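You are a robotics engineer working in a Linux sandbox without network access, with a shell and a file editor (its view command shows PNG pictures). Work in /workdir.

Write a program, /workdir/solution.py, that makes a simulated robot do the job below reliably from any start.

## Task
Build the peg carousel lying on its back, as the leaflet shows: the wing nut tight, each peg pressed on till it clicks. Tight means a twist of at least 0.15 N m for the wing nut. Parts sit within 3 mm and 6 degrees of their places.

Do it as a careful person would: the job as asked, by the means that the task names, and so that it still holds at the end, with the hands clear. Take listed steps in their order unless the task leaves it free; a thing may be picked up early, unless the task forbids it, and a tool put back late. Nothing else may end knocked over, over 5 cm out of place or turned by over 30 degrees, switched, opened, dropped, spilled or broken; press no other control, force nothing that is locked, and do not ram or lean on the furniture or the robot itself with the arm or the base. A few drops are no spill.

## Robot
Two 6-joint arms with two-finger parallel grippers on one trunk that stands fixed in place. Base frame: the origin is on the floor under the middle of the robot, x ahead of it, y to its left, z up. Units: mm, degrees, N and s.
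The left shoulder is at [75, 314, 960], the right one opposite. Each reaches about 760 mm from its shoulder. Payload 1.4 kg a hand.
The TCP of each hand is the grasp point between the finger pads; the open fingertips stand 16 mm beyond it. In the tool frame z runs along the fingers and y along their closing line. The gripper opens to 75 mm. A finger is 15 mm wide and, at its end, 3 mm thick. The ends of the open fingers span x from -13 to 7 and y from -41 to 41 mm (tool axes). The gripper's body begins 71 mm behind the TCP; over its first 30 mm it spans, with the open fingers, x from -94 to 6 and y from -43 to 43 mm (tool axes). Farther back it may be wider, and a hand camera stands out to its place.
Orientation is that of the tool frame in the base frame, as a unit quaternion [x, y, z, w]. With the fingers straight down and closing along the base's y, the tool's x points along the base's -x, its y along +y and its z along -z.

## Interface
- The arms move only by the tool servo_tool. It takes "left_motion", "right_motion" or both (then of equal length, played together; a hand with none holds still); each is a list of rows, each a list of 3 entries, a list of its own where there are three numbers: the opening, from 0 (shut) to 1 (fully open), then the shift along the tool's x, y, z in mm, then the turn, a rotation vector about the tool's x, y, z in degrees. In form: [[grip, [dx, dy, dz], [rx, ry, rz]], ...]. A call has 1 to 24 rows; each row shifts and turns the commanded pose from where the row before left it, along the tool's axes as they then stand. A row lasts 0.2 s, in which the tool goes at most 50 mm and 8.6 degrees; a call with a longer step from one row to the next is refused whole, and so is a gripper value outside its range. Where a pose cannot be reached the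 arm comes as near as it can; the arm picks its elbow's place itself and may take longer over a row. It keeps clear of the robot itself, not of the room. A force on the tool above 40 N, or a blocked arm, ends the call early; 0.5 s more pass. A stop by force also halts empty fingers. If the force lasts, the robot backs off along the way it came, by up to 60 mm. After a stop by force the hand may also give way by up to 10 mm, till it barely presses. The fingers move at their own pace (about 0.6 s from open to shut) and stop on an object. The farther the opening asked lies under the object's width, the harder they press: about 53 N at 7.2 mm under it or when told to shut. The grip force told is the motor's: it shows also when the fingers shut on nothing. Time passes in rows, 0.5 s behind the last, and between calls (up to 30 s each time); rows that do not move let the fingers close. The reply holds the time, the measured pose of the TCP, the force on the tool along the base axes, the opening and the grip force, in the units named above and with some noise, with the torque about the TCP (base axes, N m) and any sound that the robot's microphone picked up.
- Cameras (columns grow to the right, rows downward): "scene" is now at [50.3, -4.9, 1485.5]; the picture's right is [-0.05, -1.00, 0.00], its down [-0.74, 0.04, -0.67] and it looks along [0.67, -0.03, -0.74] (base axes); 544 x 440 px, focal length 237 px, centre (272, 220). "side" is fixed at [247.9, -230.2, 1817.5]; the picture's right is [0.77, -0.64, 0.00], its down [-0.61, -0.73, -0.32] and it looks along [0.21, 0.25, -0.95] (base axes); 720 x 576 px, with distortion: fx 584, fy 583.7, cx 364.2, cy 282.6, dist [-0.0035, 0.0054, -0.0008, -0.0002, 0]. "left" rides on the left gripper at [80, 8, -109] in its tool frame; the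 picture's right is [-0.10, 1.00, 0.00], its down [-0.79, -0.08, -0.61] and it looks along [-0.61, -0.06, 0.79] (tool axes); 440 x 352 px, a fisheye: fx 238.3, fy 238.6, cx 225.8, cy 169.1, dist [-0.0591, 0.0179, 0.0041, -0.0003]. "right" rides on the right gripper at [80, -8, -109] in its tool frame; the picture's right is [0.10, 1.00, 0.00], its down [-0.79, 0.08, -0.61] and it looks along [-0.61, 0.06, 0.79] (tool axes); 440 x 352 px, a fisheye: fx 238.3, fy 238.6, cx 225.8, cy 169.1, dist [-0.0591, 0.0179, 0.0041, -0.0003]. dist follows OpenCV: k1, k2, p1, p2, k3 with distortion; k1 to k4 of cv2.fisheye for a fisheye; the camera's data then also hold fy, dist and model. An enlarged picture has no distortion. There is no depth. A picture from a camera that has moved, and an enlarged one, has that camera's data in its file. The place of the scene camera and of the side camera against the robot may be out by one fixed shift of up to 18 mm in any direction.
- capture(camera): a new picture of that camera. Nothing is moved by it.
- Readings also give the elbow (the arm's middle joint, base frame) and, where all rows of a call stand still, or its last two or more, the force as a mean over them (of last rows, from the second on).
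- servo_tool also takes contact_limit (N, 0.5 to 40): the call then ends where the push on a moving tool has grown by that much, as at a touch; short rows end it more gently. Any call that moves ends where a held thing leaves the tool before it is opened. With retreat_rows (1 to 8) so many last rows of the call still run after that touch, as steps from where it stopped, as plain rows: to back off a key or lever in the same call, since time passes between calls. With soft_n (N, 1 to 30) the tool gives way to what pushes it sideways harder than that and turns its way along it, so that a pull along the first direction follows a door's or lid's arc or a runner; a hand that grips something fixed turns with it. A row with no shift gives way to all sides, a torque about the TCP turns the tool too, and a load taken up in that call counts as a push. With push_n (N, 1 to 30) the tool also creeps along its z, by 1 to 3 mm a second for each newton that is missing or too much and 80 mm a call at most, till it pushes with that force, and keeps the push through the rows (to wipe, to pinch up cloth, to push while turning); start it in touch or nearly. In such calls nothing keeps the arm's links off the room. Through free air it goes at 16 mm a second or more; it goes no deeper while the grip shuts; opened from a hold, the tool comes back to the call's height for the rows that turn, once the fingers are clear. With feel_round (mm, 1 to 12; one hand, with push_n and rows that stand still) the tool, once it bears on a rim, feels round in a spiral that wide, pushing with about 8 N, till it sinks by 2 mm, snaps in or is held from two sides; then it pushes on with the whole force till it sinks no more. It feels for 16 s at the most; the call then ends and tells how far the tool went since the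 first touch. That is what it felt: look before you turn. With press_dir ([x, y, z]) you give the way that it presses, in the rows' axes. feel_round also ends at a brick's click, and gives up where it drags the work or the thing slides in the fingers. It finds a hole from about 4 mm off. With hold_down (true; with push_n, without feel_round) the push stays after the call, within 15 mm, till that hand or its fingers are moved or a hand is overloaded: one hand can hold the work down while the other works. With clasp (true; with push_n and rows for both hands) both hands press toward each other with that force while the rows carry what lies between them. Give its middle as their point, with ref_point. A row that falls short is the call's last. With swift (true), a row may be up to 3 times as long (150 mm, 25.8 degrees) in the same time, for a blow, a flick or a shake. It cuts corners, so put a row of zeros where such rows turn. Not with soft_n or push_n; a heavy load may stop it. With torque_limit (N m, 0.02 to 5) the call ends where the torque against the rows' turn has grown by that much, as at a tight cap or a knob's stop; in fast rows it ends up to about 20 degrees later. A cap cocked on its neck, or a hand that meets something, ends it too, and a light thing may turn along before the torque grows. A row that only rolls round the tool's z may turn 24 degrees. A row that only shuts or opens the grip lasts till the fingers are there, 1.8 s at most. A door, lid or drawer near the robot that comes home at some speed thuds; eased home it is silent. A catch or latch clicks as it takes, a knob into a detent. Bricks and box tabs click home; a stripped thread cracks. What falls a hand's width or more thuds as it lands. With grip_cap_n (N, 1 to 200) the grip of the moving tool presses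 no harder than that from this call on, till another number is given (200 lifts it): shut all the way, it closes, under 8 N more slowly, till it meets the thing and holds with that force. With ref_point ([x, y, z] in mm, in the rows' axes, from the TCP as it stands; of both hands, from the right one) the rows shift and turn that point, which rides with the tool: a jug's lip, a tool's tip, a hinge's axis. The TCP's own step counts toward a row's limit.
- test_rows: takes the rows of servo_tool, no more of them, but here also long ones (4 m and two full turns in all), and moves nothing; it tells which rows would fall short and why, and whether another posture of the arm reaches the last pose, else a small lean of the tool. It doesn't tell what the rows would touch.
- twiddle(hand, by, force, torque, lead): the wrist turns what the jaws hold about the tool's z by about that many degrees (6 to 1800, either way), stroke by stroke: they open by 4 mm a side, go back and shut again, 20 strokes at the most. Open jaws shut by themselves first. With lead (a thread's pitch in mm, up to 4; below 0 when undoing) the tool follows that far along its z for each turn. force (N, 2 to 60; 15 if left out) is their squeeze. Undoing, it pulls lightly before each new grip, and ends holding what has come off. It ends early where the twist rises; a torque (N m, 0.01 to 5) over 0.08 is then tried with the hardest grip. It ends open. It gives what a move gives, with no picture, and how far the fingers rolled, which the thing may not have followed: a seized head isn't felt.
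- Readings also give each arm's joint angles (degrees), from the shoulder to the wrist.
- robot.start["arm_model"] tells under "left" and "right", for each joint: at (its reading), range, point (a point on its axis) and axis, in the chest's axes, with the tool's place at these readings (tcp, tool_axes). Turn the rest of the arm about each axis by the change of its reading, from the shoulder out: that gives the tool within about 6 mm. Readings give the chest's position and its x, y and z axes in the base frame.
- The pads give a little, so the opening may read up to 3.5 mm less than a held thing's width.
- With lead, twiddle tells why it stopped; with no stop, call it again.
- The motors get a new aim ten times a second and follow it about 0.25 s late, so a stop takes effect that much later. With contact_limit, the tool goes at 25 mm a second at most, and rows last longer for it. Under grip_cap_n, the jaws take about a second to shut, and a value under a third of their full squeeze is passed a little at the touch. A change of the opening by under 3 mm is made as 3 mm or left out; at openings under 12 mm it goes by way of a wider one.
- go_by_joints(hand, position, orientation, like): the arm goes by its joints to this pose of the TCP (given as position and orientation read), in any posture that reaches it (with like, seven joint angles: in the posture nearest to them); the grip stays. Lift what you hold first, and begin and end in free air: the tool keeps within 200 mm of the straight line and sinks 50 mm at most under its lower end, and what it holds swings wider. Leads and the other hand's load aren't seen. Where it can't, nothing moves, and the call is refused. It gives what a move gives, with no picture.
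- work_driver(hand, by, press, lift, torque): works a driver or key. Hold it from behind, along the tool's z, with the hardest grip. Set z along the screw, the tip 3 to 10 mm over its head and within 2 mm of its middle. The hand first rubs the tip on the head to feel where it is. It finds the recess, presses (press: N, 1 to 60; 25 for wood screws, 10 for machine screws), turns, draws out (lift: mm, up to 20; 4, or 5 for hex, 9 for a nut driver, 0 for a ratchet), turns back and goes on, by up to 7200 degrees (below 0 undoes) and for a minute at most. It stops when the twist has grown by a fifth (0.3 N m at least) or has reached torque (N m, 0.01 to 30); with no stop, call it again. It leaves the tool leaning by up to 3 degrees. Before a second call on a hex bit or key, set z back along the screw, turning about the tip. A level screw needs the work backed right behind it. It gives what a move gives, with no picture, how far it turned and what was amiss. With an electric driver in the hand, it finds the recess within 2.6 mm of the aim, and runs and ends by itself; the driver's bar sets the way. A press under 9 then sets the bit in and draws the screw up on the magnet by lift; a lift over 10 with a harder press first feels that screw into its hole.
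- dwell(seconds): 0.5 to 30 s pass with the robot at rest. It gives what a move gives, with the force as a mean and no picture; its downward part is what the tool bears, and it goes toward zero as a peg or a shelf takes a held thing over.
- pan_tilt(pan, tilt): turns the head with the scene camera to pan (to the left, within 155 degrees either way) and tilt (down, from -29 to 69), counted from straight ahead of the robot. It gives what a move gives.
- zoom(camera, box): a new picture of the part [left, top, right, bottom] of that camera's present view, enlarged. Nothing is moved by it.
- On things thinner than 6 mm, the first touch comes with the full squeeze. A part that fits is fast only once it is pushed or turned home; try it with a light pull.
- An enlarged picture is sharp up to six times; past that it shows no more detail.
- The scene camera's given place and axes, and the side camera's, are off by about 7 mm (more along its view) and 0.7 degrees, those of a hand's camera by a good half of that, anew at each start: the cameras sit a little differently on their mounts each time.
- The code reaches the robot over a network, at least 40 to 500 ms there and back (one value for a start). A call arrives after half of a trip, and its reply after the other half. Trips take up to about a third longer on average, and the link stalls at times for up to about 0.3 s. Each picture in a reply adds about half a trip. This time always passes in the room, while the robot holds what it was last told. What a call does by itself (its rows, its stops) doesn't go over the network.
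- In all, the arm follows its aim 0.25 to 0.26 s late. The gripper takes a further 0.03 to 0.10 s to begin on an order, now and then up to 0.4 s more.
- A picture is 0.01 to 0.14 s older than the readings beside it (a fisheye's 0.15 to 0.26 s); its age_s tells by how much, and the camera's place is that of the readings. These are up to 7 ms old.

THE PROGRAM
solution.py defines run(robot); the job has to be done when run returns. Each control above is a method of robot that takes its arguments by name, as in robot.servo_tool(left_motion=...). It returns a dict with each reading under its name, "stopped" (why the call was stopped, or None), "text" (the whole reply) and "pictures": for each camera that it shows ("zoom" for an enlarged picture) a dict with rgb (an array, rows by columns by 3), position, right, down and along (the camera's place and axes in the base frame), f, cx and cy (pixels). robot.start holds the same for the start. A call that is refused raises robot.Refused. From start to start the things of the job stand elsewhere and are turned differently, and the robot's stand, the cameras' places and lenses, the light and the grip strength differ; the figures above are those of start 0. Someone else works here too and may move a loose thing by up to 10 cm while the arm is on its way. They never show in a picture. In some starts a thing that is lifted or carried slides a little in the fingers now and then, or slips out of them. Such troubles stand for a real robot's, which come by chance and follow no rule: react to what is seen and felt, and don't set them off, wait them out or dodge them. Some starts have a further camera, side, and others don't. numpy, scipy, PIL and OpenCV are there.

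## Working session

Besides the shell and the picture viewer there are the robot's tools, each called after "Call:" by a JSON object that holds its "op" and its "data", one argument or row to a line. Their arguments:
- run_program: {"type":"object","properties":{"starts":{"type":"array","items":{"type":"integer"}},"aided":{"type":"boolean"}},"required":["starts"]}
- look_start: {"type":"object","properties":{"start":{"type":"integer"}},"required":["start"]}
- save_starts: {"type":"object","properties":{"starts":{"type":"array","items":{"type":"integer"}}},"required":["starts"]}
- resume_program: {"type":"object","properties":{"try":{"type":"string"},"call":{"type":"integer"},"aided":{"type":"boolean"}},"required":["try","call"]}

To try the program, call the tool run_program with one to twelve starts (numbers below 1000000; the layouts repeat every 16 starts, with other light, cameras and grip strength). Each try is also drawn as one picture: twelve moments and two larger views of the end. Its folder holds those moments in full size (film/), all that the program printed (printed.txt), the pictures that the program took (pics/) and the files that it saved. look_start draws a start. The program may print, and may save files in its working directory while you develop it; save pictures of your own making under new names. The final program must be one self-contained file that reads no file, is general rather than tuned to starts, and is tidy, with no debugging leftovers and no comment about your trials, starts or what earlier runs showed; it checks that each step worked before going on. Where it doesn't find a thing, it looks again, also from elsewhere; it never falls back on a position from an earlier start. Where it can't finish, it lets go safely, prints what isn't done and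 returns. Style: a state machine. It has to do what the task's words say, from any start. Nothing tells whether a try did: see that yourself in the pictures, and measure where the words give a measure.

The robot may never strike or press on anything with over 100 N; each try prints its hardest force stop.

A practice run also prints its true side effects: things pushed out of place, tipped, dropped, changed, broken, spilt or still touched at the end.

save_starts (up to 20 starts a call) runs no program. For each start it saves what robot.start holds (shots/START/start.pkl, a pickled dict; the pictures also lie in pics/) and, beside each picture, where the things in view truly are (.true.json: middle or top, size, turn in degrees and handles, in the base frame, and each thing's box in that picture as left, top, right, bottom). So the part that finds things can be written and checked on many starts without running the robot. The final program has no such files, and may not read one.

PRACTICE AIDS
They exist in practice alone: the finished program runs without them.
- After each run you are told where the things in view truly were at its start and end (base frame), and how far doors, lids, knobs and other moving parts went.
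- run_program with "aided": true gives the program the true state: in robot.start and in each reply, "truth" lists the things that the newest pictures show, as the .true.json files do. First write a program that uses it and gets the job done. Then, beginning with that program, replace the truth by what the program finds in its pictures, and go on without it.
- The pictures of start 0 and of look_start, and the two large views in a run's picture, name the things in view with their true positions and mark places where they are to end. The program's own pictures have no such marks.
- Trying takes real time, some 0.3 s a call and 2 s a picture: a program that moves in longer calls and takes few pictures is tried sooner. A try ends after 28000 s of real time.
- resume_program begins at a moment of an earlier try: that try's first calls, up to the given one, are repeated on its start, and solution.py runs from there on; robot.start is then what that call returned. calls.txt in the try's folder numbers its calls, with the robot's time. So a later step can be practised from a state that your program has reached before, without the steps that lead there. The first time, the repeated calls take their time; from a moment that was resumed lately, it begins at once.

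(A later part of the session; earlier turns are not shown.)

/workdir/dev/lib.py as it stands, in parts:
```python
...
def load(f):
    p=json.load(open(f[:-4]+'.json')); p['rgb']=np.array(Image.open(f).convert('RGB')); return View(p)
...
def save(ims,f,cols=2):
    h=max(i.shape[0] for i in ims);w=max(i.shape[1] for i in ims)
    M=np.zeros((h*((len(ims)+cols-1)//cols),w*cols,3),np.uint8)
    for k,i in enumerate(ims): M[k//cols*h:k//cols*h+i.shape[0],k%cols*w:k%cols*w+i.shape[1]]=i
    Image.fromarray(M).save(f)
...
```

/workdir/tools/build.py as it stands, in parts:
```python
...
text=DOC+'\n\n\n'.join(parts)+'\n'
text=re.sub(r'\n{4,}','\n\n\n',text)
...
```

Call:
{"op": "run_program", "data": {
  "starts": [185,186,189,190,191,192,193,194,195,196,197,198]
}}

```text
start 185: the program ran to its end; ended at 2306 s after 1096 calls; force stops 0; side effects: none; picture: runs/061_start185/film.png
truly, at the start (base frame, mm): carousel hub middle [543.0, -87.0, 761.0], turned 22.0 degrees; carousel arm middle [424.0, 153.0, 758.0], turned -75.0 degrees; carousel arm middle [465.0, 165.0, 758.0], turned -75.0 degrees; carousel arm middle [507.0, 176.0, 758.0], turned -75.0 degrees; carousel arm middle [558.0, 179.0, 758.0], turned -79.0 degrees; carousel arm middle [590.0, 199.0, 758.0], turned -75.0 degrees; carousel arm middle [631.0, 211.0, 758.0], turned -75.0 degrees; locking disc middle [586.0, -301.0, 749.0], turned -86.0 degrees; swivel peg middle [424.0, -288.0, 781.0], turned -86.0 degrees; swivel peg middle [430.0, -363.0, 781.0], turned -86.0 degrees; swivel peg middle [436.0, -438.0, 781.0], turned -86.0 degrees; swivel peg middle [494.0, -283.0, 781.0], turned -86.0 degrees; swivel peg middle [500.0, -357.0, 781.0], turned -86.0 degrees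; swivel peg middle [506.0, -432.0, 781.0], turned -86.0 degrees; wing nut middle [594.0, -405.0, 755.0], turned -86.0 degrees; peg tray middle [515.0, -356.0, 746.0], turned -86.0 degrees
truly, at the end (base frame, mm): carousel hub middle [449.0, -61.0, 761.0], turned 37.0 degrees; carousel arm middle [535.0, -118.0, 754.0], turned -24.0 degrees; carousel arm middle [408.0, -63.0, 754.0], turned 157.0 degrees; carousel arm middle [464.0, -21.0, 754.0], turned 96.0 degrees; carousel arm middle [527.0, -48.0, 754.0], turned 37.0 degrees; carousel arm middle [479.0, -159.0, 754.0], turned -84.0 degrees; carousel arm middle [416.0, -132.0, 754.0], turned -142.0 degrees; locking disc middle [471.0, -90.0, 763.0], turned -10.0 degrees; swivel peg middle [484.0, -205.0, 795.0], turned 98.0 degrees; swivel peg middle [459.0, 25.0, 795.0], turned 96.0 degrees; swivel peg middle [565.0, -21.0, 795.0], turned 37.0 degrees; swivel peg middle [379.0, -161.0, 795.0], turned -142.0 degrees; swivel peg middle [578.0, -136.0, 795.0], turned -24.0 degrees; swivel peg middle [365.0, -44.0, 795.0], turned -24.0 degrees; wing nut middle [471.0, -90.0, 779.0], turned -120.0 degrees; peg tray middle [513.0, -356.0, 746.0], turned -86.0 degrees
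release: the arm is not to be seen on its seat
The carousel is built.

start 186: the program ran to its end; ended at 1958 s after 1096 calls; force stops 0; side effects: none; picture: runs/061_start186/film.png
truly, at the start (base frame, mm): carousel hub middle [497.0, 2.0, 761.0], turned -159.0 degrees; carousel arm middle [314.0, 347.0, 758.0], turned -92.0 degrees; carousel arm middle [357.0, 345.0, 758.0], turned -92.0 degrees; carousel arm middle [400.0, 343.0, 758.0], turned -92.0 degrees; carousel arm middle [443.0, 341.0, 758.0], turned -92.0 degrees; carousel arm middle [486.0, 340.0, 758.0], turned -92.0 degrees; carousel arm middle [529.0, 338.0, 758.0], turned -92.0 degrees; locking disc middle [508.0, -220.0, 749.0], turned -93.0 degrees; swivel peg middle [349.0, -186.0, 781.0], turned -93.0 degrees; swivel peg middle [345.0, -261.0, 781.0], turned -93.0 degrees; swivel peg middle [341.0, -336.0, 781.0], turned -93.0 degrees; swivel peg middle [419.0, -190.0, 781.0], turned -93.0 degrees; swivel peg middle [415.0, -265.0, 781.0], turned -93.0 degrees; swivel peg middle [411.0, -340.0, 781.0], turned -93.0 degrees; wing nut middle [502.0, -325.0, 755.0], turned -93.0 degrees; arm tray middle [422.0, 343.0, 746.0], turned -92.0 degrees
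truly, at the end (base frame, mm): carousel hub middle [330.0, 58.0, 761.0], turned 50.0 degrees; carousel arm middle [382.0, -31.0, 754.0], turned -70.0 degrees; carousel arm middle [426.0, 22.0, 754.0], turned -10.0 degrees; carousel arm middle [335.0, 99.0, 754.0], turned 110.0 degrees; carousel arm middle [290.0, 46.0, 754.0], turned 170.0 degrees; carousel arm middle [402.0, 87.0, 754.0], turned 50.0 degrees; carousel arm middle [313.0, -18.0, 754.0], turned -131.0 degrees; locking disc middle [358.0, 33.0, 763.0], turned 64.0 degrees; swivel peg middle [244.0, 54.0, 795.0], turned 170.0 degrees; swivel peg middle [432.0, 123.0, 795.0], turned -129.0 degrees; swivel peg middle [319.0, 144.0, 795.0], turned -70.0 degrees; swivel peg middle [282.0, -54.0, 795.0], turned 49.0 degrees; swivel peg middle [398.0, -75.0, 795.0], turned -70.0 degrees; swivel peg middle [472.0, 14.0, 795.0], turned -9.0 degrees; wing nut middle [358.0, 34.0, 779.0], turned 76.0 degrees; arm tray middle [422.0, 343.0, 746.0], turned -92.0 degrees
press: stopped in row 3 (right hand): the arm was blocked; the commanded pose is now the measured one
The carousel is built.

start 189: the program ran to its end; ended at 2006 s after 1220 calls; force stops 0; side effects: none; picture: runs/061_start189/film.png
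truly, at the start (base frame, mm): carousel hub middle [436.0, 59.0, 761.0], turned 0.0 degrees; carousel arm middle [316.0, 343.0, 758.0], turned -92.0 degrees; carousel arm middle [359.0, 341.0, 758.0], turned -92.0 degrees; carousel arm middle [402.0, 339.0, 758.0], turned -92.0 degrees; carousel arm middle [445.0, 338.0, 758.0], turned -92.0 degrees; carousel arm middle [488.0, 336.0, 758.0], turned -92.0 degrees; carousel arm middle [531.0, 334.0, 758.0], turned -92.0 degrees; locking disc middle [524.0, -212.0, 749.0], turned -93.0 degrees; swivel peg middle [366.0, -177.0, 781.0], turned -93.0 degrees; swivel peg middle [361.0, -252.0, 781.0], turned -93.0 degrees; swivel peg middle [357.0, -327.0, 781.0], turned -93.0 degrees; swivel peg middle [436.0, -182.0, 781.0], turned -93.0 degrees; swivel peg middle [431.0, -256.0, 781.0], turned -93.0 degrees; swivel peg middle [427.0, -331.0, 781.0], turned -93.0 degrees; wing nut middle [518.0, -317.0, 755.0], turned -93.0 degrees; arm tray middle [424.0, 339.0, 746.0], turned -92.0 degrees
truly, at the end (base frame, mm): carousel hub middle [391.0, 54.0, 761.0], turned -73.0 degrees; carousel arm middle [288.0, 59.0, 754.0], turned 167.0 degrees; carousel arm middle [402.0, 93.0, 754.0], turned 47.0 degrees; carousel arm middle [422.0, 27.0, 754.0], turned -14.0 degrees; carousel arm middle [375.0, -23.0, 754.0], turned -73.0 degrees; carousel arm middle [308.0, -8.0, 754.0], turned -133.0 degrees; carousel arm middle [336.0, 109.0, 754.0], turned 107.0 degrees; locking disc middle [355.0, 43.0, 763.0], turned -106.0 degrees; swivel peg middle [276.0, -42.0, 795.0], turned 47.0 degrees; swivel peg middle [434.0, 128.0, 795.0], turned -132.0 degrees; swivel peg middle [468.0, 16.0, 795.0], turned -13.0 degrees;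 swivel peg middle [243.0, 69.0, 795.0], turned 166.0 degrees; swivel peg middle [389.0, -68.0, 795.0], turned -73.0 degrees; swivel peg middle [322.0, 155.0, 795.0], turned 107.0 degrees; wing nut middle [355.0, 43.0, 779.0], turned 132.0 degrees; arm tray middle [424.0, 339.0, 746.0], turned -92.0 degrees
The carousel is built.

start 190: the program ran to its end; ended at 2010 s after 1066 calls; force stops 0; side effects: none; picture: runs/061_start190/film.png
truly, at the start (base frame, mm): carousel hub middle [542.0, -75.0, 761.0], turned 14.0 degrees; carousel arm middle [422.0, 216.0, 758.0], turned -92.0 degrees; carousel arm middle [465.0, 215.0, 758.0], turned -92.0 degrees; carousel arm middle [508.0, 214.0, 758.0], turned -92.0 degrees; carousel arm middle [551.0, 212.0, 758.0], turned -92.0 degrees; carousel arm middle [594.0, 211.0, 758.0], turned -92.0 degrees; carousel arm middle [637.0, 210.0, 758.0], turned -92.0 degrees; locking disc middle [569.0, -306.0, 749.0], turned -81.0 degrees; swivel peg middle [407.0, -305.0, 781.0], turned -81.0 degrees; swivel peg middle [419.0, -379.0, 781.0], turned -81.0 degrees; swivel peg middle [430.0, -453.0, 781.0], turned -81.0 degrees; swivel peg middle [476.0, -295.0, 781.0], turned -81.0 degrees; swivel peg middle [488.0, -369.0, 781.0], turned -81.0 degrees; swivel peg middle [499.0, -443.0, 781.0], turned -81.0 degrees; wing nut middle [585.0, -409.0, 755.0], turned -81.0 degrees; peg tray middle [503.0, -366.0, 746.0], turned -81.0 degrees
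truly, at the end (base frame, mm): carousel hub middle [482.0, -102.0, 761.0], turned -130.0 degrees; carousel arm middle [477.0, -144.0, 754.0], turned -71.0 degrees; carousel arm middle [521.0, -92.0, 754.0], turned -11.0 degrees; carousel arm middle [410.0, -132.0, 754.0], turned -130.0 degrees; carousel arm middle [385.0, -67.0, 754.0], turned 171.0 degrees; carousel arm middle [429.0, -14.0, 754.0], turned 110.0 degrees; carousel arm middle [498.0, -26.0, 754.0], turned 50.0 degrees; locking disc middle [453.0, -78.0, 763.0], turned -19.0 degrees; swivel peg middle [413.0, 30.0, 795.0], turned 111.0 degrees; swivel peg middle [380.0, -168.0, 795.0], turned 51.0 degrees; swivel peg middle [493.0, -189.0, 795.0], turned -70.0 degrees; swivel peg middle [567.0, -101.0, 795.0], turned 169.0 degrees; swivel peg middle [339.0, -60.0, 795.0], turned 170.0 degrees; swivel peg middle [528.0, 10.0, 795.0], turned 50.0 degrees; wing nut middle [454.0, -79.0, 779.0], turned 73.0 degrees; peg tray middle [501.0, -366.0, 746.0], turned -81.0 degrees
The carousel is built.

start 191: the program ran to its end; ended at 1937 s after 1008 calls; force stops 0; side effects: none; picture: runs/061_start191/film.png
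truly, at the start (base frame, mm): carousel hub middle [474.0, -80.0, 761.0], turned -160.0 degrees; carousel arm middle [354.0, 178.0, 758.0], turned -92.0 degrees; carousel arm middle [397.0, 177.0, 758.0], turned -92.0 degrees; carousel arm middle [440.0, 175.0, 758.0], turned -92.0 degrees; carousel arm middle [483.0, 174.0, 758.0], turned -92.0 degrees; carousel arm middle [526.0, 173.0, 758.0], turned -92.0 degrees; carousel arm middle [569.0, 172.0, 758.0], turned -92.0 degrees; locking disc middle [550.0, -320.0, 749.0], turned -90.0 degrees; swivel peg middle [390.0, -295.0, 781.0], turned -90.0 degrees; swivel peg middle [390.0, -370.0, 781.0], turned -90.0 degrees; swivel peg middle [390.0, -445.0, 781.0], turned -90.0 degrees; swivel peg middle [460.0, -295.0, 781.0], turned -90.0 degrees; swivel peg middle [460.0, -370.0, 781.0], turned -90.0 degrees; swivel peg middle [460.0, -445.0, 781.0], turned -90.0 degrees; wing nut middle [550.0, -425.0, 755.0], turned -90.0 degrees; peg tray middle [475.0, -370.0, 746.0], turned -90.0 degrees
truly, at the end (base frame, mm): carousel hub middle [394.0, -56.0, 761.0], turned 15.0 degrees; carousel arm middle [386.0, -158.0, 754.0], turned -105.0 degrees; carousel arm middle [355.0, -42.0, 754.0], turned 134.0 degrees; carousel arm middle [422.0, -24.0, 754.0], turned 74.0 degrees; carousel arm middle [470.0, -74.0, 754.0], turned 14.0 degrees; carousel arm middle [452.0, -140.0, 754.0], turned -45.0 degrees; carousel arm middle [337.0, -109.0, 754.0], turned -165.0 degrees; locking disc middle [403.0, -91.0, 763.0], turned 119.0 degrees; swivel peg middle [322.0, -9.0, 795.0], turned 134.0 degrees; swivel peg middle [374.0, -203.0, 795.0], turned 77.0 degrees; swivel peg middle [516.0, -62.0, 795.0], turned 15.0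 degrees; swivel peg middle [485.0, -172.0, 795.0], turned 136.0 degrees; swivel peg middle [434.0, 21.0, 795.0], turned 75.0 degrees; swivel peg middle [292.0, -122.0, 795.0], turned 15.0 degrees; wing nut middle [403.0, -91.0, 779.0], turned -147.0 degrees; peg tray middle [474.0, -370.0, 746.0], turned -90.0 degrees
fetch: a part is not where it was seen before
The carousel is built.

start 192: the program ran to its end; ended at 2020 s after 1037 calls; force stops 0; side effects: none; picture: runs/061_start192/film.png
truly, at the start (base frame, mm): carousel hub middle [474.0, 116.0, 761.0], turned 79.0 degrees; carousel arm middle [414.0, 337.0, 758.0], turned -95.0 degrees; carousel arm middle [457.0, 333.0, 758.0], turned -95.0 degrees; carousel arm middle [500.0, 330.0, 758.0], turned -95.0 degrees; carousel arm middle [543.0, 326.0, 758.0], turned -95.0 degrees; carousel arm middle [586.0, 323.0, 758.0], turned -95.0 degrees; carousel arm middle [629.0, 319.0, 758.0], turned -95.0 degrees; locking disc middle [623.0, -160.0, 749.0], turned -91.0 degrees; swivel peg middle [463.0, -133.0, 781.0], turned -91.0 degrees; swivel peg middle [462.0, -208.0, 781.0], turned -91.0 degrees; swivel peg middle [462.0, -283.0, 781.0], turned -91.0 degrees; swivel peg middle [533.0, -134.0, 781.0], turned -91.0 degrees; swivel peg middle [532.0, -209.0, 781.0], turned -91.0 degrees; swivel peg middle [532.0, -284.0, 781.0], turned -91.0 degrees; wing nut middle [622.0, -265.0, 755.0], turned -91.0 degrees; arm tray middle [522.0, 328.0, 746.0], turned -95.0 degrees
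truly, at the end (base frame, mm): carousel hub middle [399.0, 47.0, 761.0], turned 114.0 degrees; carousel arm middle [501.0, 55.0, 754.0], turned -6.0 degrees; carousel arm middle [405.0, 125.0, 754.0], turned 114.0 degrees; carousel arm middle [364.0, 69.0, 754.0], turned 174.0 degrees; carousel arm middle [393.0, 5.0, 754.0], turned -125.0 degrees; carousel arm middle [473.0, 118.0, 754.0], turned 54.0 degrees; carousel arm middle [462.0, 0.0, 754.0], turned -65.0 degrees; locking disc middle [432.0, 62.0, 763.0], turned 80.0 degrees; swivel peg middle [548.0, 50.0, 795.0], turned -6.0 degrees; swivel peg middle [500.0, 156.0, 795.0], turned 55.0 degrees; swivel peg middle [317.0, 73.0, 795.0], turned -5.0 degrees; swivel peg middle [481.0, -43.0, 795.0], turned -64.0 degrees; swivel peg middle [385.0, 168.0, 795.0], turned 116.0 degrees; swivel peg middle [366.0, -33.0, 795.0], turned -125.0 degrees; wing nut middle [433.0, 62.0, 779.0], turned -51.0 degrees; arm tray middle [522.0, 328.0, 746.0], turned -95.0 degrees
The carousel is built.

start 193: the program ran to its end; ended at 1751 s after 1126 calls; force stops 0; side effects: none; picture: runs/061_start193/film.png
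truly, at the start (base frame, mm): carousel hub middle [491.0, -51.0, 761.0], turned -141.0 degrees; carousel arm middle [372.0, 279.0, 758.0], turned -100.0 degrees; carousel arm middle [414.0, 272.0, 758.0], turned -100.0 degrees; carousel arm middle [456.0, 264.0, 758.0], turned -100.0 degrees; carousel arm middle [499.0, 257.0, 758.0], turned -100.0 degrees; carousel arm middle [541.0, 250.0, 758.0], turned -100.0 degrees; carousel arm middle [583.0, 243.0, 758.0], turned -100.0 degrees; locking disc middle [550.0, -270.0, 749.0], turned -90.0 degrees; swivel peg middle [390.0, -245.0, 781.0], turned -90.0 degrees; swivel peg middle [390.0, -320.0, 781.0], turned -90.0 degrees; swivel peg middle [390.0, -395.0, 781.0], turned -90.0 degrees; swivel peg middle [460.0, -245.0, 781.0], turned -90.0 degrees; swivel peg middle [460.0, -320.0, 781.0], turned -90.0 degrees; swivel peg middle [460.0, -395.0, 781.0], turned -90.0 degrees; wing nut middle [550.0, -375.0, 755.0], turned -90.0 degrees; arm tray middle [477.0, 261.0, 746.0], turned -100.0 degrees
truly, at the end (base frame, mm): carousel hub middle [396.0, 1.0, 761.0], turned 37.0 degrees; carousel arm middle [426.0, -97.0, 754.0], turned -83.0 degrees; carousel arm middle [474.0, 12.0, 754.0], turned 35.0 degrees; carousel arm middle [354.0, -1.0, 754.0], turned 157.0 degrees; carousel arm middle [481.0, -55.0, 754.0], turned -23.0 degrees; carousel arm middle [409.0, 40.0, 754.0], turned 98.0 degrees; carousel arm middle [362.0, -69.0, 754.0], turned -144.0 degrees; locking disc middle [418.0, -28.0, 763.0], turned 31.0 degrees; swivel peg middle [310.0, 17.0, 795.0], turned 157.0 degrees; swivel peg middle [324.0, -97.0, 795.0], turned 37.0 degrees; swivel peg middle [431.0, -144.0, 795.0], turned 97.0 degrees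; swivel peg middle [402.0, 87.0, 795.0], turned 97.0 degrees; swivel peg middle [512.0, 40.0, 795.0], turned -144.0 degrees; swivel peg middle [524.0, -72.0, 795.0], turned -22.0 degrees; wing nut middle [417.0, -28.0, 779.0], turned 29.0 degrees; peg tray middle [473.0, -320.0, 746.0], turned -90.0 degrees
The carousel is built.

start 194: the program ran to its end; ended at 1974 s after 1110 calls; force stops 0; side effects: none; picture: runs/061_start194/film.png
truly, at the start (base frame, mm): carousel hub middle [490.0, -85.0, 761.0], turned -25.0 degrees; carousel arm middle [366.0, 189.0, 758.0], turned -82.0 degrees; carousel arm middle [409.0, 195.0, 758.0], turned -82.0 degrees; carousel arm middle [451.0, 201.0, 758.0], turned -82.0 degrees; carousel arm middle [494.0, 207.0, 758.0], turned -82.0 degrees; carousel arm middle [536.0, 213.0, 758.0], turned -82.0 degrees; carousel arm middle [579.0, 219.0, 758.0], turned -82.0 degrees; locking disc middle [553.0, -370.0, 749.0], turned -91.0 degrees; swivel peg middle [394.0, -340.0, 781.0], turned -91.0 degrees; swivel peg middle [392.0, -415.0, 781.0], turned -91.0 degrees; swivel peg middle [390.0, -490.0, 781.0], turned -91.0 degrees; swivel peg middle [464.0, -342.0, 781.0], turned -91.0 degrees; swivel peg middle [462.0, -417.0, 781.0], turned -91.0 degrees; swivel peg middle [460.0, -492.0, 781.0], turned -91.0 degrees; wing nut middle [550.0, -474.0, 755.0], turned -91.0 degrees; peg tray middle [477.0, -418.0, 746.0], turned -91.0 degrees
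truly, at the end (base frame, mm): carousel hub middle [401.0, -80.0, 761.0], turned 9.0 degrees; carousel arm middle [382.0, -181.0, 754.0], turned -112.0 degrees; carousel arm middle [364.0, -63.0, 754.0], turned 128.0 degrees; carousel arm middle [432.0, -52.0, 754.0], turned 69.0 degrees; carousel arm middle [476.0, -106.0, 754.0], turned 9.0 degrees; carousel arm middle [450.0, -171.0, 754.0], turned -52.0 degrees; carousel arm middle [339.0, -128.0, 754.0], turned -171.0 degrees; locking disc middle [407.0, -117.0, 763.0], turned 146.0 degrees; swivel peg middle [335.0, -26.0, 795.0], turned -52.0 degrees; swivel peg middle [364.0, -225.0, 795.0], turned 69.0 degrees; swivel peg middle [522.0, -99.0, 795.0], turned 9.0 degrees; swivel peg middle [479.0, -208.0, 795.0], turned 130.0 degrees; swivel peg middle [449.0, -9.0, 795.0], turned 69.0 degrees; swivel peg middle [293.0, -135.0, 795.0], turned 9.0 degrees; wing nut middle [407.0, -117.0, 779.0], turned -148.0 degrees; peg tray middle [475.0, -417.0, 746.0], turned -91.0 degrees
The carousel is built.

start 195: the program ran to its end; ended at 1854 s after 985 calls; force stops 0; side effects: none; picture: runs/061_start195/film.png
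truly, at the start (base frame, mm): carousel hub middle [525.0, 49.0, 761.0], turned 180.0 degrees; carousel arm middle [417.0, 357.0, 758.0], turned -88.0 degrees; carousel arm middle [460.0, 358.0, 758.0], turned -88.0 degrees; carousel arm middle [503.0, 360.0, 758.0], turned -88.0 degrees; carousel arm middle [546.0, 362.0, 758.0], turned -88.0 degrees; carousel arm middle [589.0, 363.0, 758.0], turned -88.0 degrees; carousel arm middle [632.0, 365.0, 758.0], turned -88.0 degrees; locking disc middle [587.0, -211.0, 749.0], turned -89.0 degrees; swivel peg middle [427.0, -189.0, 781.0], turned -89.0 degrees; swivel peg middle [428.0, -264.0, 781.0], turned -89.0 degrees; swivel peg middle [430.0, -339.0, 781.0], turned -89.0 degrees; swivel peg middle [497.0, -188.0, 781.0], turned -89.0 degrees; swivel peg middle [498.0, -263.0, 781.0], turned -89.0 degrees; swivel peg middle [500.0, -338.0, 781.0], turned -89.0 degrees; wing nut middle [589.0, -316.0, 755.0], turned -89.0 degrees; peg tray middle [513.0, -262.0, 746.0], turned -89.0 degrees
truly, at the end (base frame, mm): carousel hub middle [471.0, -6.0, 761.0], turned -116.0 degrees; carousel arm middle [399.0, 67.0, 754.0], turned 124.0 degrees; carousel arm middle [506.0, 16.0, 754.0], turned 5.0 degrees; carousel arm middle [407.0, -52.0, 754.0], turned -116.0 degrees; carousel arm middle [477.0, -47.0, 754.0], turned -55.0 degrees; carousel arm middle [368.0, 6.0, 754.0], turned -177.0 degrees; carousel arm middle [467.0, 72.0, 754.0], turned 64.0 degrees; locking disc middle [437.0, 10.0, 763.0], turned -142.0 degrees; swivel peg middle [372.0, 106.0, 795.0], turned -55.0 degrees; swivel peg middle [552.0, 20.0, 795.0], turned 5.0 degrees; swivel peg middle [504.0, -85.0, 795.0], turned -54.0 degrees;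 swivel peg middle [488.0, 114.0, 795.0], turned 63.0 degrees; swivel peg middle [322.0, 3.0, 795.0], turned -175.0 degrees; swivel peg middle [387.0, -94.0, 795.0], turned -116.0 degrees; wing nut middle [438.0, 10.0, 779.0], turned 85.0 degrees; arm tray middle [527.0, 362.0, 746.0], turned -88.0 degrees
The carousel is built.

start 196: the program ran to its end; ended at 2041 s after 1329 calls; force stops 0; side effects: none; picture: runs/061_start196/film.png
truly, at the start (base frame, mm): carousel hub middle [621.0, -77.0, 761.0], turned -98.0 degrees; carousel arm middle [417.0, 230.0, 758.0], turned -90.0 degrees; carousel arm middle [460.0, 230.0, 758.0], turned -90.0 degrees; carousel arm middle [503.0, 230.0, 758.0], turned -90.0 degrees; carousel arm middle [546.0, 230.0, 758.0], turned -90.0 degrees; carousel arm middle [589.0, 230.0, 758.0], turned -90.0 degrees; carousel arm middle [632.0, 230.0, 758.0], turned -90.0 degrees; locking disc middle [600.0, -320.0, 749.0], turned -90.0 degrees; swivel peg middle [440.0, -295.0, 781.0], turned -90.0 degrees; swivel peg middle [440.0, -370.0, 781.0], turned -90.0 degrees; swivel peg middle [440.0, -445.0, 781.0], turned -90.0 degrees; swivel peg middle [510.0, -295.0, 781.0], turned -90.0 degrees; swivel peg middle [510.0, -370.0, 781.0], turned -90.0 degrees; swivel peg middle [510.0, -445.0, 781.0], turned -90.0 degrees; wing nut middle [600.0, -425.0, 755.0], turned -90.0 degrees; arm tray middle [525.0, 230.0, 746.0], turned -90.0 degrees
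truly, at the end (base frame, mm): carousel hub middle [491.0, -70.0, 761.0], turned -94.0 degrees; carousel arm middle [391.0, -97.0, 754.0], turned -154.0 degrees; carousel arm middle [517.0, -38.0, 754.0], turned 25.0 degrees; carousel arm middle [512.0, -107.0, 754.0], turned -35.0 degrees; carousel arm middle [449.0, -136.0, 754.0], turned -94.0 degrees; carousel arm middle [397.0, -28.0, 754.0], turned 145.0 degrees; carousel arm middle [460.0, 2.0, 754.0], turned 85.0 degrees; locking disc middle [454.0, -67.0, 763.0], turned -135.0 degrees; swivel peg middle [349.0, -117.0, 795.0], turned 27.0 degrees; swivel peg middle [559.0, -18.0, 795.0], turned 25.0 degrees; swivel peg middle [550.0, -133.0, 795.0], turned -34.0 degrees; swivel peg middle [359.0, -1.0, 795.0], turned 145.0 degrees; swivel peg middle [446.0, -182.0, 795.0], turned -93.0 degrees; swivel peg middle [464.0, 48.0, 795.0], turned 85.0 degrees; wing nut middle [454.0, -67.0, 779.0], turned 105.0 degrees; peg tray middle [524.0, -369.0, 746.0], turned -90.0 degrees
press: stopped in row 3 (right hand): the arm was blocked; the commanded pose is now the measured one
press: stopped in row 3 (right hand): the arm was blocked; the commanded pose is now the measured one
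The carousel is built.

start 197: the program ran to its end; ended at 1704 s after 1001 calls; force stops 0; side effects: none; picture: runs/061_start197/film.png
truly, at the start (base frame, mm): carousel hub middle [524.0, -21.0, 761.0], turned -149.0 degrees; carousel arm middle [418.0, 246.0, 758.0], turned -87.0 degrees; carousel arm middle [460.0, 248.0, 758.0], turned -87.0 degrees; carousel arm middle [503.0, 250.0, 758.0], turned -87.0 degrees; carousel arm middle [546.0, 252.0, 758.0], turned -87.0 degrees; carousel arm middle [589.0, 254.0, 758.0], turned -87.0 degrees; carousel arm middle [632.0, 256.0, 758.0], turned -87.0 degrees; locking disc middle [620.0, -278.0, 749.0], turned -97.0 degrees; swivel peg middle [465.0, -233.0, 781.0], turned -97.0 degrees; swivel peg middle [455.0, -307.0, 781.0], turned -97.0 degrees; swivel peg middle [446.0, -381.0, 781.0], turned -97.0 degrees; swivel peg middle [534.0, -242.0, 781.0], turned -97.0 degrees; swivel peg middle [525.0, -316.0, 781.0], turned -97.0 degrees; swivel peg middle [515.0, -390.0, 781.0], turned -97.0 degrees; wing nut middle [607.0, -382.0, 755.0], turned -97.0 degrees; peg tray middle [540.0, -318.0, 746.0], turned -97.0 degrees
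truly, at the end (base frame, mm): carousel hub middle [486.0, -11.0, 761.0], turned -58.0 degrees; carousel arm middle [386.0, -34.0, 754.0], turned -178.0 degrees; carousel arm middle [487.0, 30.0, 754.0], turned 62.0 degrees; carousel arm middle [524.0, -28.0, 754.0], turned 2.0 degrees; carousel arm middle [492.0, -90.0, 754.0], turned -58.0 degrees; carousel arm middle [422.0, -92.0, 754.0], turned -118.0 degrees; carousel arm middle [417.0, 27.0, 754.0], turned 123.0 degrees; locking disc middle [455.0, -31.0, 763.0], turned -26.0 degrees; swivel peg middle [392.0, 66.0, 795.0], turned 123.0 degrees; swivel peg middle [571.0, -27.0, 795.0], turned -178.0 degrees; swivel peg middle [508.0, 72.0, 795.0], turned -117.0 degrees; swivel peg middle [339.0, -36.0, 795.0], turned 3.0 degrees; swivel peg middle [400.0, -133.0, 795.0], turned -117.0 degrees; swivel peg middle [517.0, -129.0, 795.0], turned -57.0 degrees; wing nut middle [455.0, -31.0, 779.0], turned -70.0 degrees; peg tray middle [538.0, -318.0, 746.0], turned -97.0 degrees
locate: a part is not where it was seen before
The carousel is built.

start 198: the program ran to its end; ended at 897 s after 572 calls; force stops 0; side effects: none; picture: runs/061_start198/film.png
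truly, at the start (base frame, mm): carousel hub middle [584.0, -132.0, 761.0], turned -67.0 degrees; carousel arm middle [415.0, 192.0, 758.0], turned -89.0 degrees; carousel arm middle [458.0, 193.0, 758.0], turned -89.0 degrees; carousel arm middle [501.0, 193.0, 758.0], turned -89.0 degrees; carousel arm middle [544.0, 194.0, 758.0], turned -89.0 degrees; carousel arm middle [587.0, 194.0, 758.0], turned -89.0 degrees; carousel arm middle [630.0, 195.0, 758.0], turned -89.0 degrees; locking disc middle [576.0, -353.0, 749.0], turned -85.0 degrees; swivel peg middle [414.0, -342.0, 781.0], turned -85.0 degrees; swivel peg middle [421.0, -417.0, 781.0], turned -85.0 degrees; swivel peg middle [427.0, -491.0, 781.0], turned -85.0 degrees; swivel peg middle [484.0, -336.0, 781.0], turned -85.0 degrees; swivel peg middle [491.0, -410.0, 781.0], turned -85.0 degrees; swivel peg middle [497.0, -485.0, 781.0], turned -85.0 degrees; wing nut middle [585.0, -457.0, 755.0], turned -85.0 degrees; arm tray middle [523.0, 194.0, 746.0], turned -89.0 degrees
truly, at the end (base frame, mm): carousel hub middle [421.0, -46.0, 761.0], turned 24.0 degrees; carousel arm middle [493.0, -118.0, 754.0], turned -34.0 degrees; carousel arm middle [378.0, -40.0, 754.0], turned 146.0 degrees; carousel arm middle [442.0, -10.0, 754.0], turned 86.0 degrees; carousel arm middle [498.0, -50.0, 754.0], turned 26.0 degrees; carousel arm middle [430.0, -148.0, 754.0], turned -95.0 degrees; carousel arm middle [604.0, 204.0, 751.0], turned -101.0 degrees; locking disc middle [576.0, -353.0, 749.0], turned -85.0 degrees; swivel peg middle [414.0, -342.0, 781.0], turned -85.0 degrees; swivel peg middle [421.0, -417.0, 781.0], turned -85.0 degrees; swivel peg middle [427.0, -491.0, 781.0], turned -85.0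 degrees; swivel peg middle [484.0, -336.0, 781.0], turned -85.0 degrees; swivel peg middle [491.0, -410.0, 781.0], turned -85.0 degrees; swivel peg middle [497.0, -485.0, 781.0], turned -85.0 degrees; wing nut middle [585.0, -457.0, 755.0], turned -85.0 degrees; peg tray middle [506.0, -409.0, 746.0], turned -85.0 degrees
align: the arm will not line up
fetch: the fingers have missed the arm
fetch: the fingers have missed the arm
fetch: the fingers have missed the arm
fetch: the fingers have missed the arm
fetch: the fingers have missed the arm
Not done: arm, disc, wing nut, peg, peg, peg, peg, peg, peg, tightening the wing nut
```

```bash
cd /workdir; python - <<'E'
import glob,json
d='runs/061_start198/'
calls=[l.split() for l in open(d+'calls.txt') if l[0].isdigit()]
pc=[c for c in calls if c[3] in('zoom','capture')]
ps=sorted(glob.glob(d+'pics/*.png'))
ps=[p for p in ps if not p.split('/')[-1].startswith('000')]
print(len(pc),len(ps))
for c,p in zip(pc,ps):
    j=json.load(open(p[:-4]+'.json'))
    if 190<int(c[0])<420: print(c[0],c[1],p.split('/')[-1],j['position'])
E
```

```text
157 157
194 274.0 225_zoom.png [458.0, -72.3, 887.4]
201 295.0 234_zoom.png [332.7, -143.8, 994.7]
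202 295.6 235_zoom.png [332.7, -143.8, 994.7]
205 302.9 238_zoom.png [360.9, -32.0, 917.8]
217 326.9 251_zoom.png [446.3, -156.3, 930.1]
223 345.4 258_zoom.png [327.6, 29.1, 915.9]
224 345.9 259_zoom.png [327.6, 29.0, 915.9]
227 352.1 263_zoom.png [571.9, 370.1, 878.1]
229 354.4 265_zoom.png [575.4, 350.2, 846.1]
238 369.1 274_zoom.png [445.0, -7.0, 842.0]
239 369.6 275_zoom.png [445.0, -6.9, 842.1]
240 370.2 277_zoom.png [445.0, -6.9, 842.1]
247 378.8 284_zoom.png [452.8, -11.4, 827.5]
248 379.1 285_zoom.png [452.8, -11.4, 827.5]
251 383.2 288_zoom.png [450.6, -9.3, 813.4]
252 383.5 289_zoom.png [450.6, -9.3, 813.4]
256 387.8 293_zoom.png [448.4, -6.7, 827.2]
259 394.2 297_zoom.png [575.2, 293.7, 930.5]
261 396.1 299_zoom.png [591.4, 290.5, 898.0]
269 409.6 307_zoom.png [461.3, -75.5, 914.3]
270 409.9 308_zoom.png [461.3, -75.4, 914.3]
271 410.5 309_zoom.png [461.3, -75.4, 914.3]
287 431.1 326_zoom.png [467.1, -85.1, 894.1]
288 431.4 327_zoom.png [466.9, -85.1, 894.0]
303 451.1 343_zoom.png [466.1, -85.4, 891.1]
304 451.4 344_zoom.png [466.1, -85.1, 890.9]
319 471.1 360_zoom.png [467.6, -85.4, 893.2]
320 471.4 361_zoom.png [467.5, -85.5, 893.2]
335 490.5 377_zoom.png [465.9, -83.2, 892.8]
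336 490.8 378_zoom.png [465.9, -83.2, 892.9]
347 504.4 389_zoom.png [465.7, -80.3, 896.9]
348 504.7 390_zoom.png [465.7, -80.2, 896.9]
355 513.0 398_zoom.png [464.0, -79.4, 894.2]
356 513.3 399_zoom.png [464.0, -79.4, 894.2]
362 528.3 405_scene.png [36.7, -0.0, 1469.5]
363 528.6 406_zoom.png [36.7, -0.0, 1469.5]
364 530.2 407_zoom.png [36.7, -0.0, 1469.5]
365 530.5 408_zoom.png [36.7, -0.0, 1469.5]
366 530.8 409_zoom.png [36.7, -0.0, 1469.5]
367 531.8 410_zoom.png [36.7, -0.0, 1469.5]
371 543.5 414_zoom.png [322.6, 29.1, 916.1]
372 544.0 415_zoom.png [322.6, 29.1, 916.1]
396 593.2 441_scene.png [36.7, -0.0, 1469.5]
397 593.5 442_zoom.png [36.7, -0.0, 1469.5]
398 595.1 443_zoom.png [36.7, -0.0, 1469.5]
399 595.4 444_zoom.png [36.7, -0.0, 1469.5]
400 595.7 445_zoom.png [36.7, -0.0, 1469.5]
401 596.8 446_zoom.png [36.7, -0.0, 1469.5]
405 608.5 450_zoom.png [324.7, 33.6, 915.7]
406 609.0 451_zoom.png [324.7, 33.6, 915.7]
409 615.3 454_zoom.png [566.6, 309.4, 936.7]
412 618.5 457_zoom.png [577.6, 301.1, 905.7]
```

```bash
cd /workdir && cat > tools/sheet.py <<'E'
import sys,glob
from PIL import Image,ImageDraw
d=glob.glob(f'/workdir/runs/{sys.argv[1]}*')[0]; ids=[a for a in sys.argv[2:] if not a.startswith('-')]
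cols=int(([a[2:] for a in sys.argv if a.startswith('-c')] or [4])[0])
ims=[]
for i in ids:
    im=Image.open(glob.glob(f'{d}/pics/{int(i):03d}_*.png')[0]).convert('RGB'); ImageDraw.Draw(im).text((4,4),i,fill=(255,0,0)); ims.append(im)
w=max(i.width for i in ims);h=max(i.height for i in ims)
M=Image.new('RGB',(w*cols,h*((len(ims)+cols-1)//cols)))
for k,i in enumerate(ims): M.paste(i,(k%cols*w,k//cols*h))
M.save('/workdir/v/a.png')
E
python tools/sheet.py 061_start198 297 299 307 326 360 398 444 457
```

```text
(no output)
```

View /workdir/v/a.png

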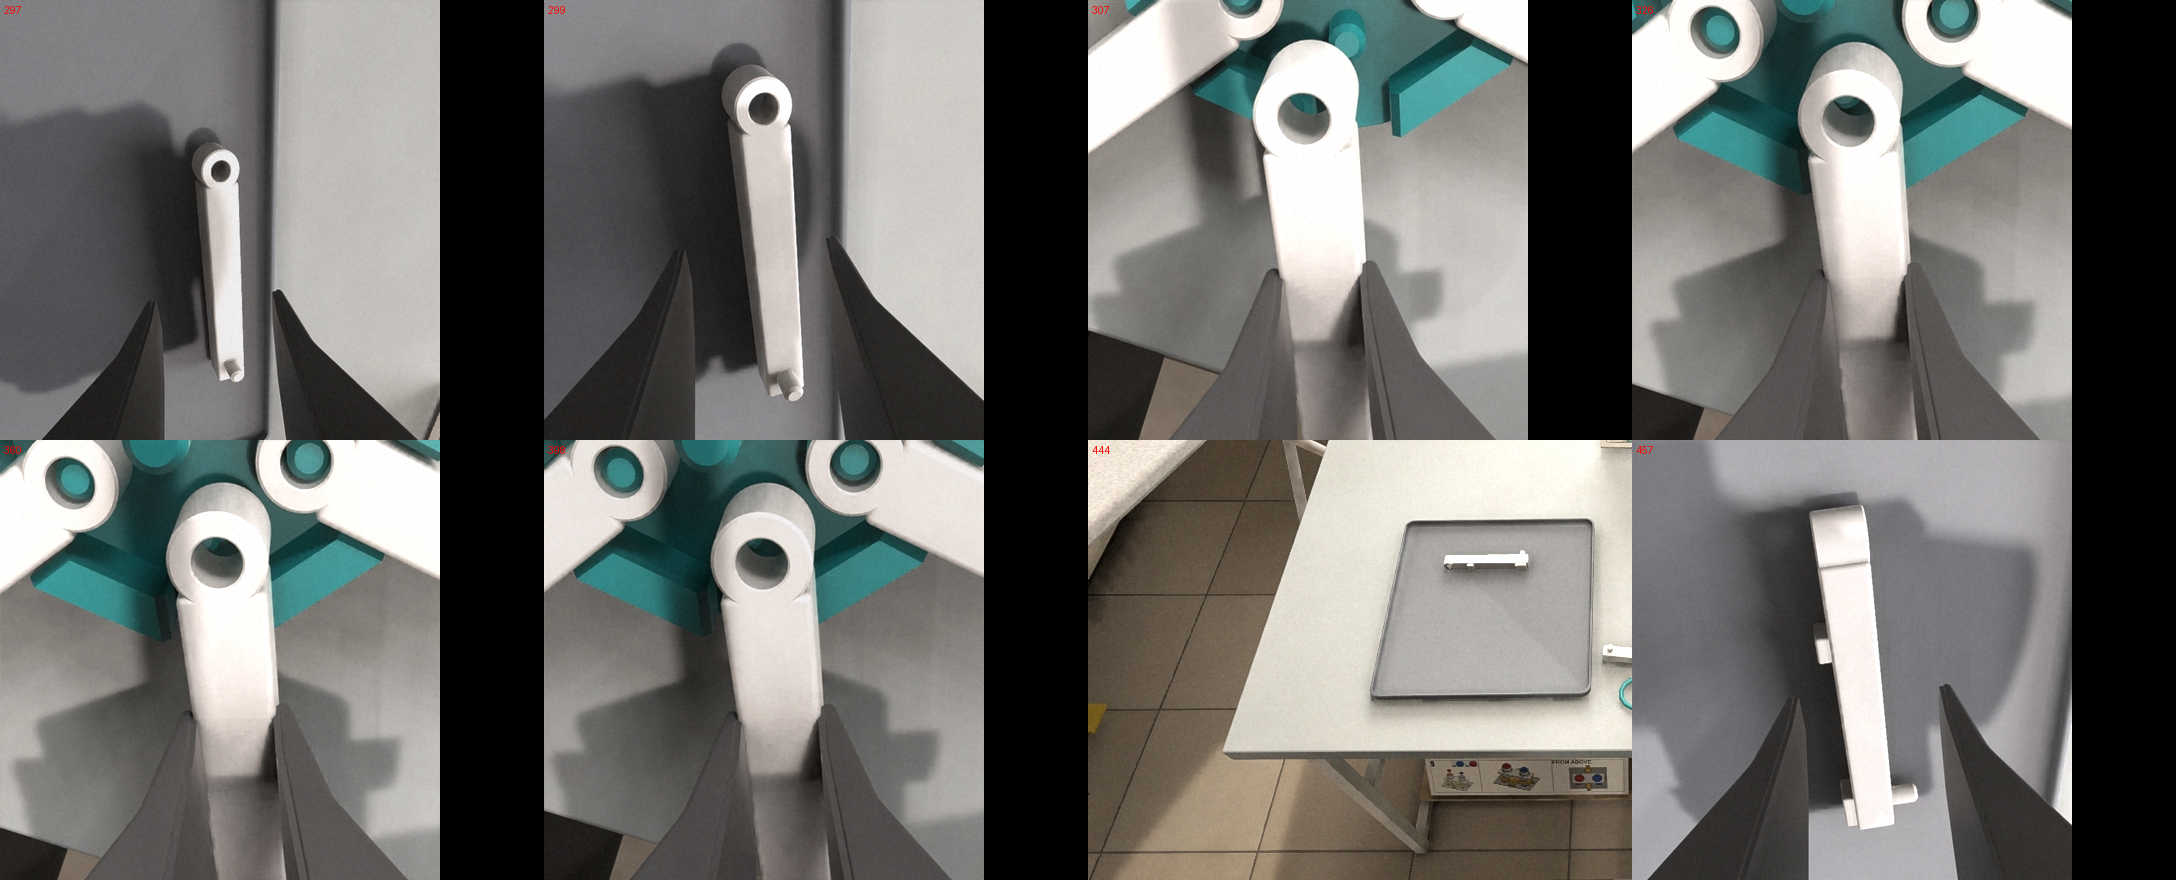

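```bash
cd /workdir && cat > /tmp/q3.py <<'E'
import sys,glob,pickle,re
import numpy as np
np.set_printoptions(precision=1,suppress=True,linewidth=200)
rows=[]
for d in sorted(x for p in sys.argv[1:] for x in glob.glob(f'/workdir/runs/{p}*')):
    try: L=open(d+'/log.txt').read().split('\n'); C={c[0]:c for c in pickle.load(open(d+'/calls.pkl','rb'))}
    except: continue
    st=None;run=[]
    for l in L+['']:
        if 'STATE' in l: st=l.split()[-1]
        if ' steer ' in l: run.append(l)
        elif run:
            n=int(run[-1][1:].split(']')[0])
            if st=='align' and n in C: rows.append((d.split('/')[-1],n,len(run),C[n][1],C[n][2]))
            run=[]
E=np.array([r[4][2] for r in rows]);N=np.array([r[2] for r in rows]);W=np.array([r[4][3] for r in rows])
for lo,hi in((0,25),(25,30),(30,35),(35,40),(40,50),(50,70),(70,200)):
    m=(E>=lo)&(E<hi); print(lo,hi,m.sum(),'mean its %.1f'%N[m].mean() if m.any() else '','maxed',(N[m]>=14).sum())
for r in rows:
    if r[2]>=14: print(*r)
E
python /tmp/q3.py 045 050 051 054 060 | head -60; cat > solution.py <<'E'
def run(robot):
    s=robot.start
    print({k:v for k,v in s.items() if k in('clock','left_position','left_orientation','left_force','left_width','left_joint angles')})
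    r=robot.capture(camera='left')
    print([ (t['centre'],t['tilt']) for t in r['truth'] if t['name']=='carousel arm'])
E
sed -n '372,396p' runs/061_start198/calls.txt | tr '\n' ';'
```

```text
0 25 20 mean its 7.0 maxed 2
25 30 83 mean its 6.0 maxed 5
30 35 140 mean its 5.6 maxed 7
35 40 100 mean its 5.9 maxed 4
40 50 103 mean its 5.1 maxed 4
50 70 167 mean its 4.7 maxed 0
70 200 258 mean its 4.2 maxed 1
045_start121 297 14 left [-45.8  68.3  32.1  55.9  24.2  43.9]
045_start123 118 14 left [-43.3  66.3  35.7  52.9  -6.4 -15.8]
045_start126 133 14 left [-45.8  62.1  41.4  46.3   2.8   5.4]
045_start126 203 14 left [-48.1  64.6  35.9  66.8  20.8  66.2]
045_start126 267 14 left [-48.2  66.8  33.3  59.3  14.7  40.3]
045_start128 257 14 left [-43.2  45.7  74.8  62.9  -0.1 108.6]
050_start146 143 14 left [-51.1  65.9  36.2  57.7  13.7  32.5]
050_start148 964 14 right [19.  62.3 29.2 75.9 10.  47.3]
050_start148 1017 14 right [ 41.1  60.8  32.4  73.5 -12.9 -47.2]
050_start152 1124 14 right [38.5 56.  40.1 73.1 10.3 61.3]
050_start153 183 14 left [-45.9  69.7  30.4  52.6   3.6   6. ]
050_start153 237 14 left [-44.4  67.7  32.9  64.4  34.3  65.1]
050_start153 351 14 left [-56.1  69.2  28.2  81.8   1.2 101.1]
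050_start157 1290 14 right [30.1 56.7 42.1 83.   1.  65.9]
051_start152 785 14 right [36.9 55.6 41.6 74.4  7.3 66.7]
051_start155 78 14 left [-41.3  68.1  30.1  73.2 -22.6 -73.2]
051_start156 153 14 left [-41.9  63.4  39.4  64.3  -4.9 -29.9]
051_start158 136 14 left [-45.4  69.2  27.3  57.    4.1   5.8]
051_start161 950 14 right [20.2 60.7 33.4 83.1 -0.5 55.9]
054_start180 86 14 left [-41.8  70.2  28.4  74.  -30.9 -69.9]
060_start148 289 14 left [-43.5  72.7  22.7  72.7  18.7  46.5]
060_start153 340 14 left [-56.6  74.6  18.   87.2   0.7  95.8]
060_start180 1010 14 right [19.8 62.4 29.9 74.2 10.7 44.4]
372 544.0 s zoom;373 549.3 s servo_tool;374 551.0 s servo_tool;375 552.4 s servo_tool;376 553.7 s servo_tool;377 555.0 s servo_tool;378 556.4 s servo_tool;379 557.9 s servo_tool;380 559.3 s servo_tool;381 560.6 s servo_tool;382 562.0 s servo_tool;383 563.3 s servo_tool;384 564.7 s servo_tool;385 566.0 s servo_tool;386 567.3 s servo_tool;387 568.9 s servo_tool;388 574.4 s servo_tool;389 578.5 s servo_tool;390 579.4 s servo_tool;391 581.1 s servo_tool;392 583.0 s servo_tool;393 588.6 s servo_tool;394 591.7 s servo_tool;395 592.9 s pan_tilt;396 593.2 s capture;
```

Call:
{"op": "resume_program", "data": {
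  "try": "061_start198",
  "call": 302,
  "aided": true
}}

```text
start 198: the program ran to its end; ended at 451 s after 1 calls; force stops 0; side effects: pc arm5 is still touched; picture: runs/062_start198/film.png
truly, at the start (base frame, mm): carousel hub middle [584.0, -132.0, 761.0], turned -67.0 degrees; carousel arm middle [415.0, 192.0, 758.0], turned -89.0 degrees; carousel arm middle [458.0, 193.0, 758.0], turned -89.0 degrees; carousel arm middle [501.0, 193.0, 758.0], turned -89.0 degrees; carousel arm middle [544.0, 194.0, 758.0], turned -89.0 degrees; carousel arm middle [587.0, 194.0, 758.0], turned -89.0 degrees; carousel arm middle [630.0, 195.0, 758.0], turned -89.0 degrees; locking disc middle [576.0, -353.0, 749.0], turned -85.0 degrees; swivel peg middle [414.0, -342.0, 781.0], turned -85.0 degrees; swivel peg middle [421.0, -417.0, 781.0], turned -85.0 degrees; swivel peg middle [427.0, -491.0, 781.0], turned -85.0 degrees; swivel peg middle [484.0, -336.0, 781.0], turned -85.0 degrees; swivel peg middle [491.0, -410.0, 781.0], turned -85.0 degrees; swivel peg middle [497.0, -485.0, 781.0], turned -85.0 degrees; wing nut middle [585.0, -457.0, 755.0], turned -85.0 degrees; arm tray middle [523.0, 194.0, 746.0], turned -89.0 degrees
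truly, at the end (base frame, mm): carousel hub middle [421.0, -47.0, 761.0], turned 27.0 degrees; carousel arm middle [495.0, -119.0, 754.0], turned -35.0 degrees; carousel arm middle [381.0, -42.0, 754.0], turned 146.0 degrees; carousel arm middle [443.0, -11.0, 754.0], turned 85.0 degrees; carousel arm middle [500.0, -50.0, 754.0], turned 25.0 degrees; carousel arm middle [433.0, -149.0, 754.0], turned -95.0 degrees; carousel arm middle [374.0, -111.0, 764.0], turned -154.0 degrees; locking disc middle [576.0, -353.0, 749.0], turned -85.0 degrees; swivel peg middle [414.0, -342.0, 781.0], turned -85.0 degrees; swivel peg middle [421.0, -417.0, 781.0], turned -85.0 degrees; swivel peg middle [427.0, -491.0, 781.0], turned -85.0 degrees; swivel peg middle [484.0, -336.0, 781.0], turned -85.0 degrees; swivel peg middle [491.0, -410.0, 781.0], turned -85.0 degrees; swivel peg middle [497.0, -485.0, 781.0], turned -85.0 degrees; wing nut middle [585.0, -457.0, 755.0], turned -85.0 degrees; peg tray middle [506.0, -409.0, 746.0], turned -85.0 degrees
{'clock': 450.9, 'left_position': [386.3, -109.9, 784.6], 'left_orientation': [0.972, 0.232, -0.015, -0.022], 'left_force': [3.1, -4.2, 0.1], 'left_width': 13.0, 'left_joint angles': [56.0, 76.7, 0.0, 25.9, 80.3, 89.3, -97.2]}
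[([495.0, -119.0, 754.0], 0), ([381.0, -42.0, 754.0], 0), ([443.0, -11.0, 754.0], 0), ([500.0, -50.0, 754.0], 0), ([433.0, -149.0, 754.0], 0), ([374.0, -111.0, 764.0], 0)]
```

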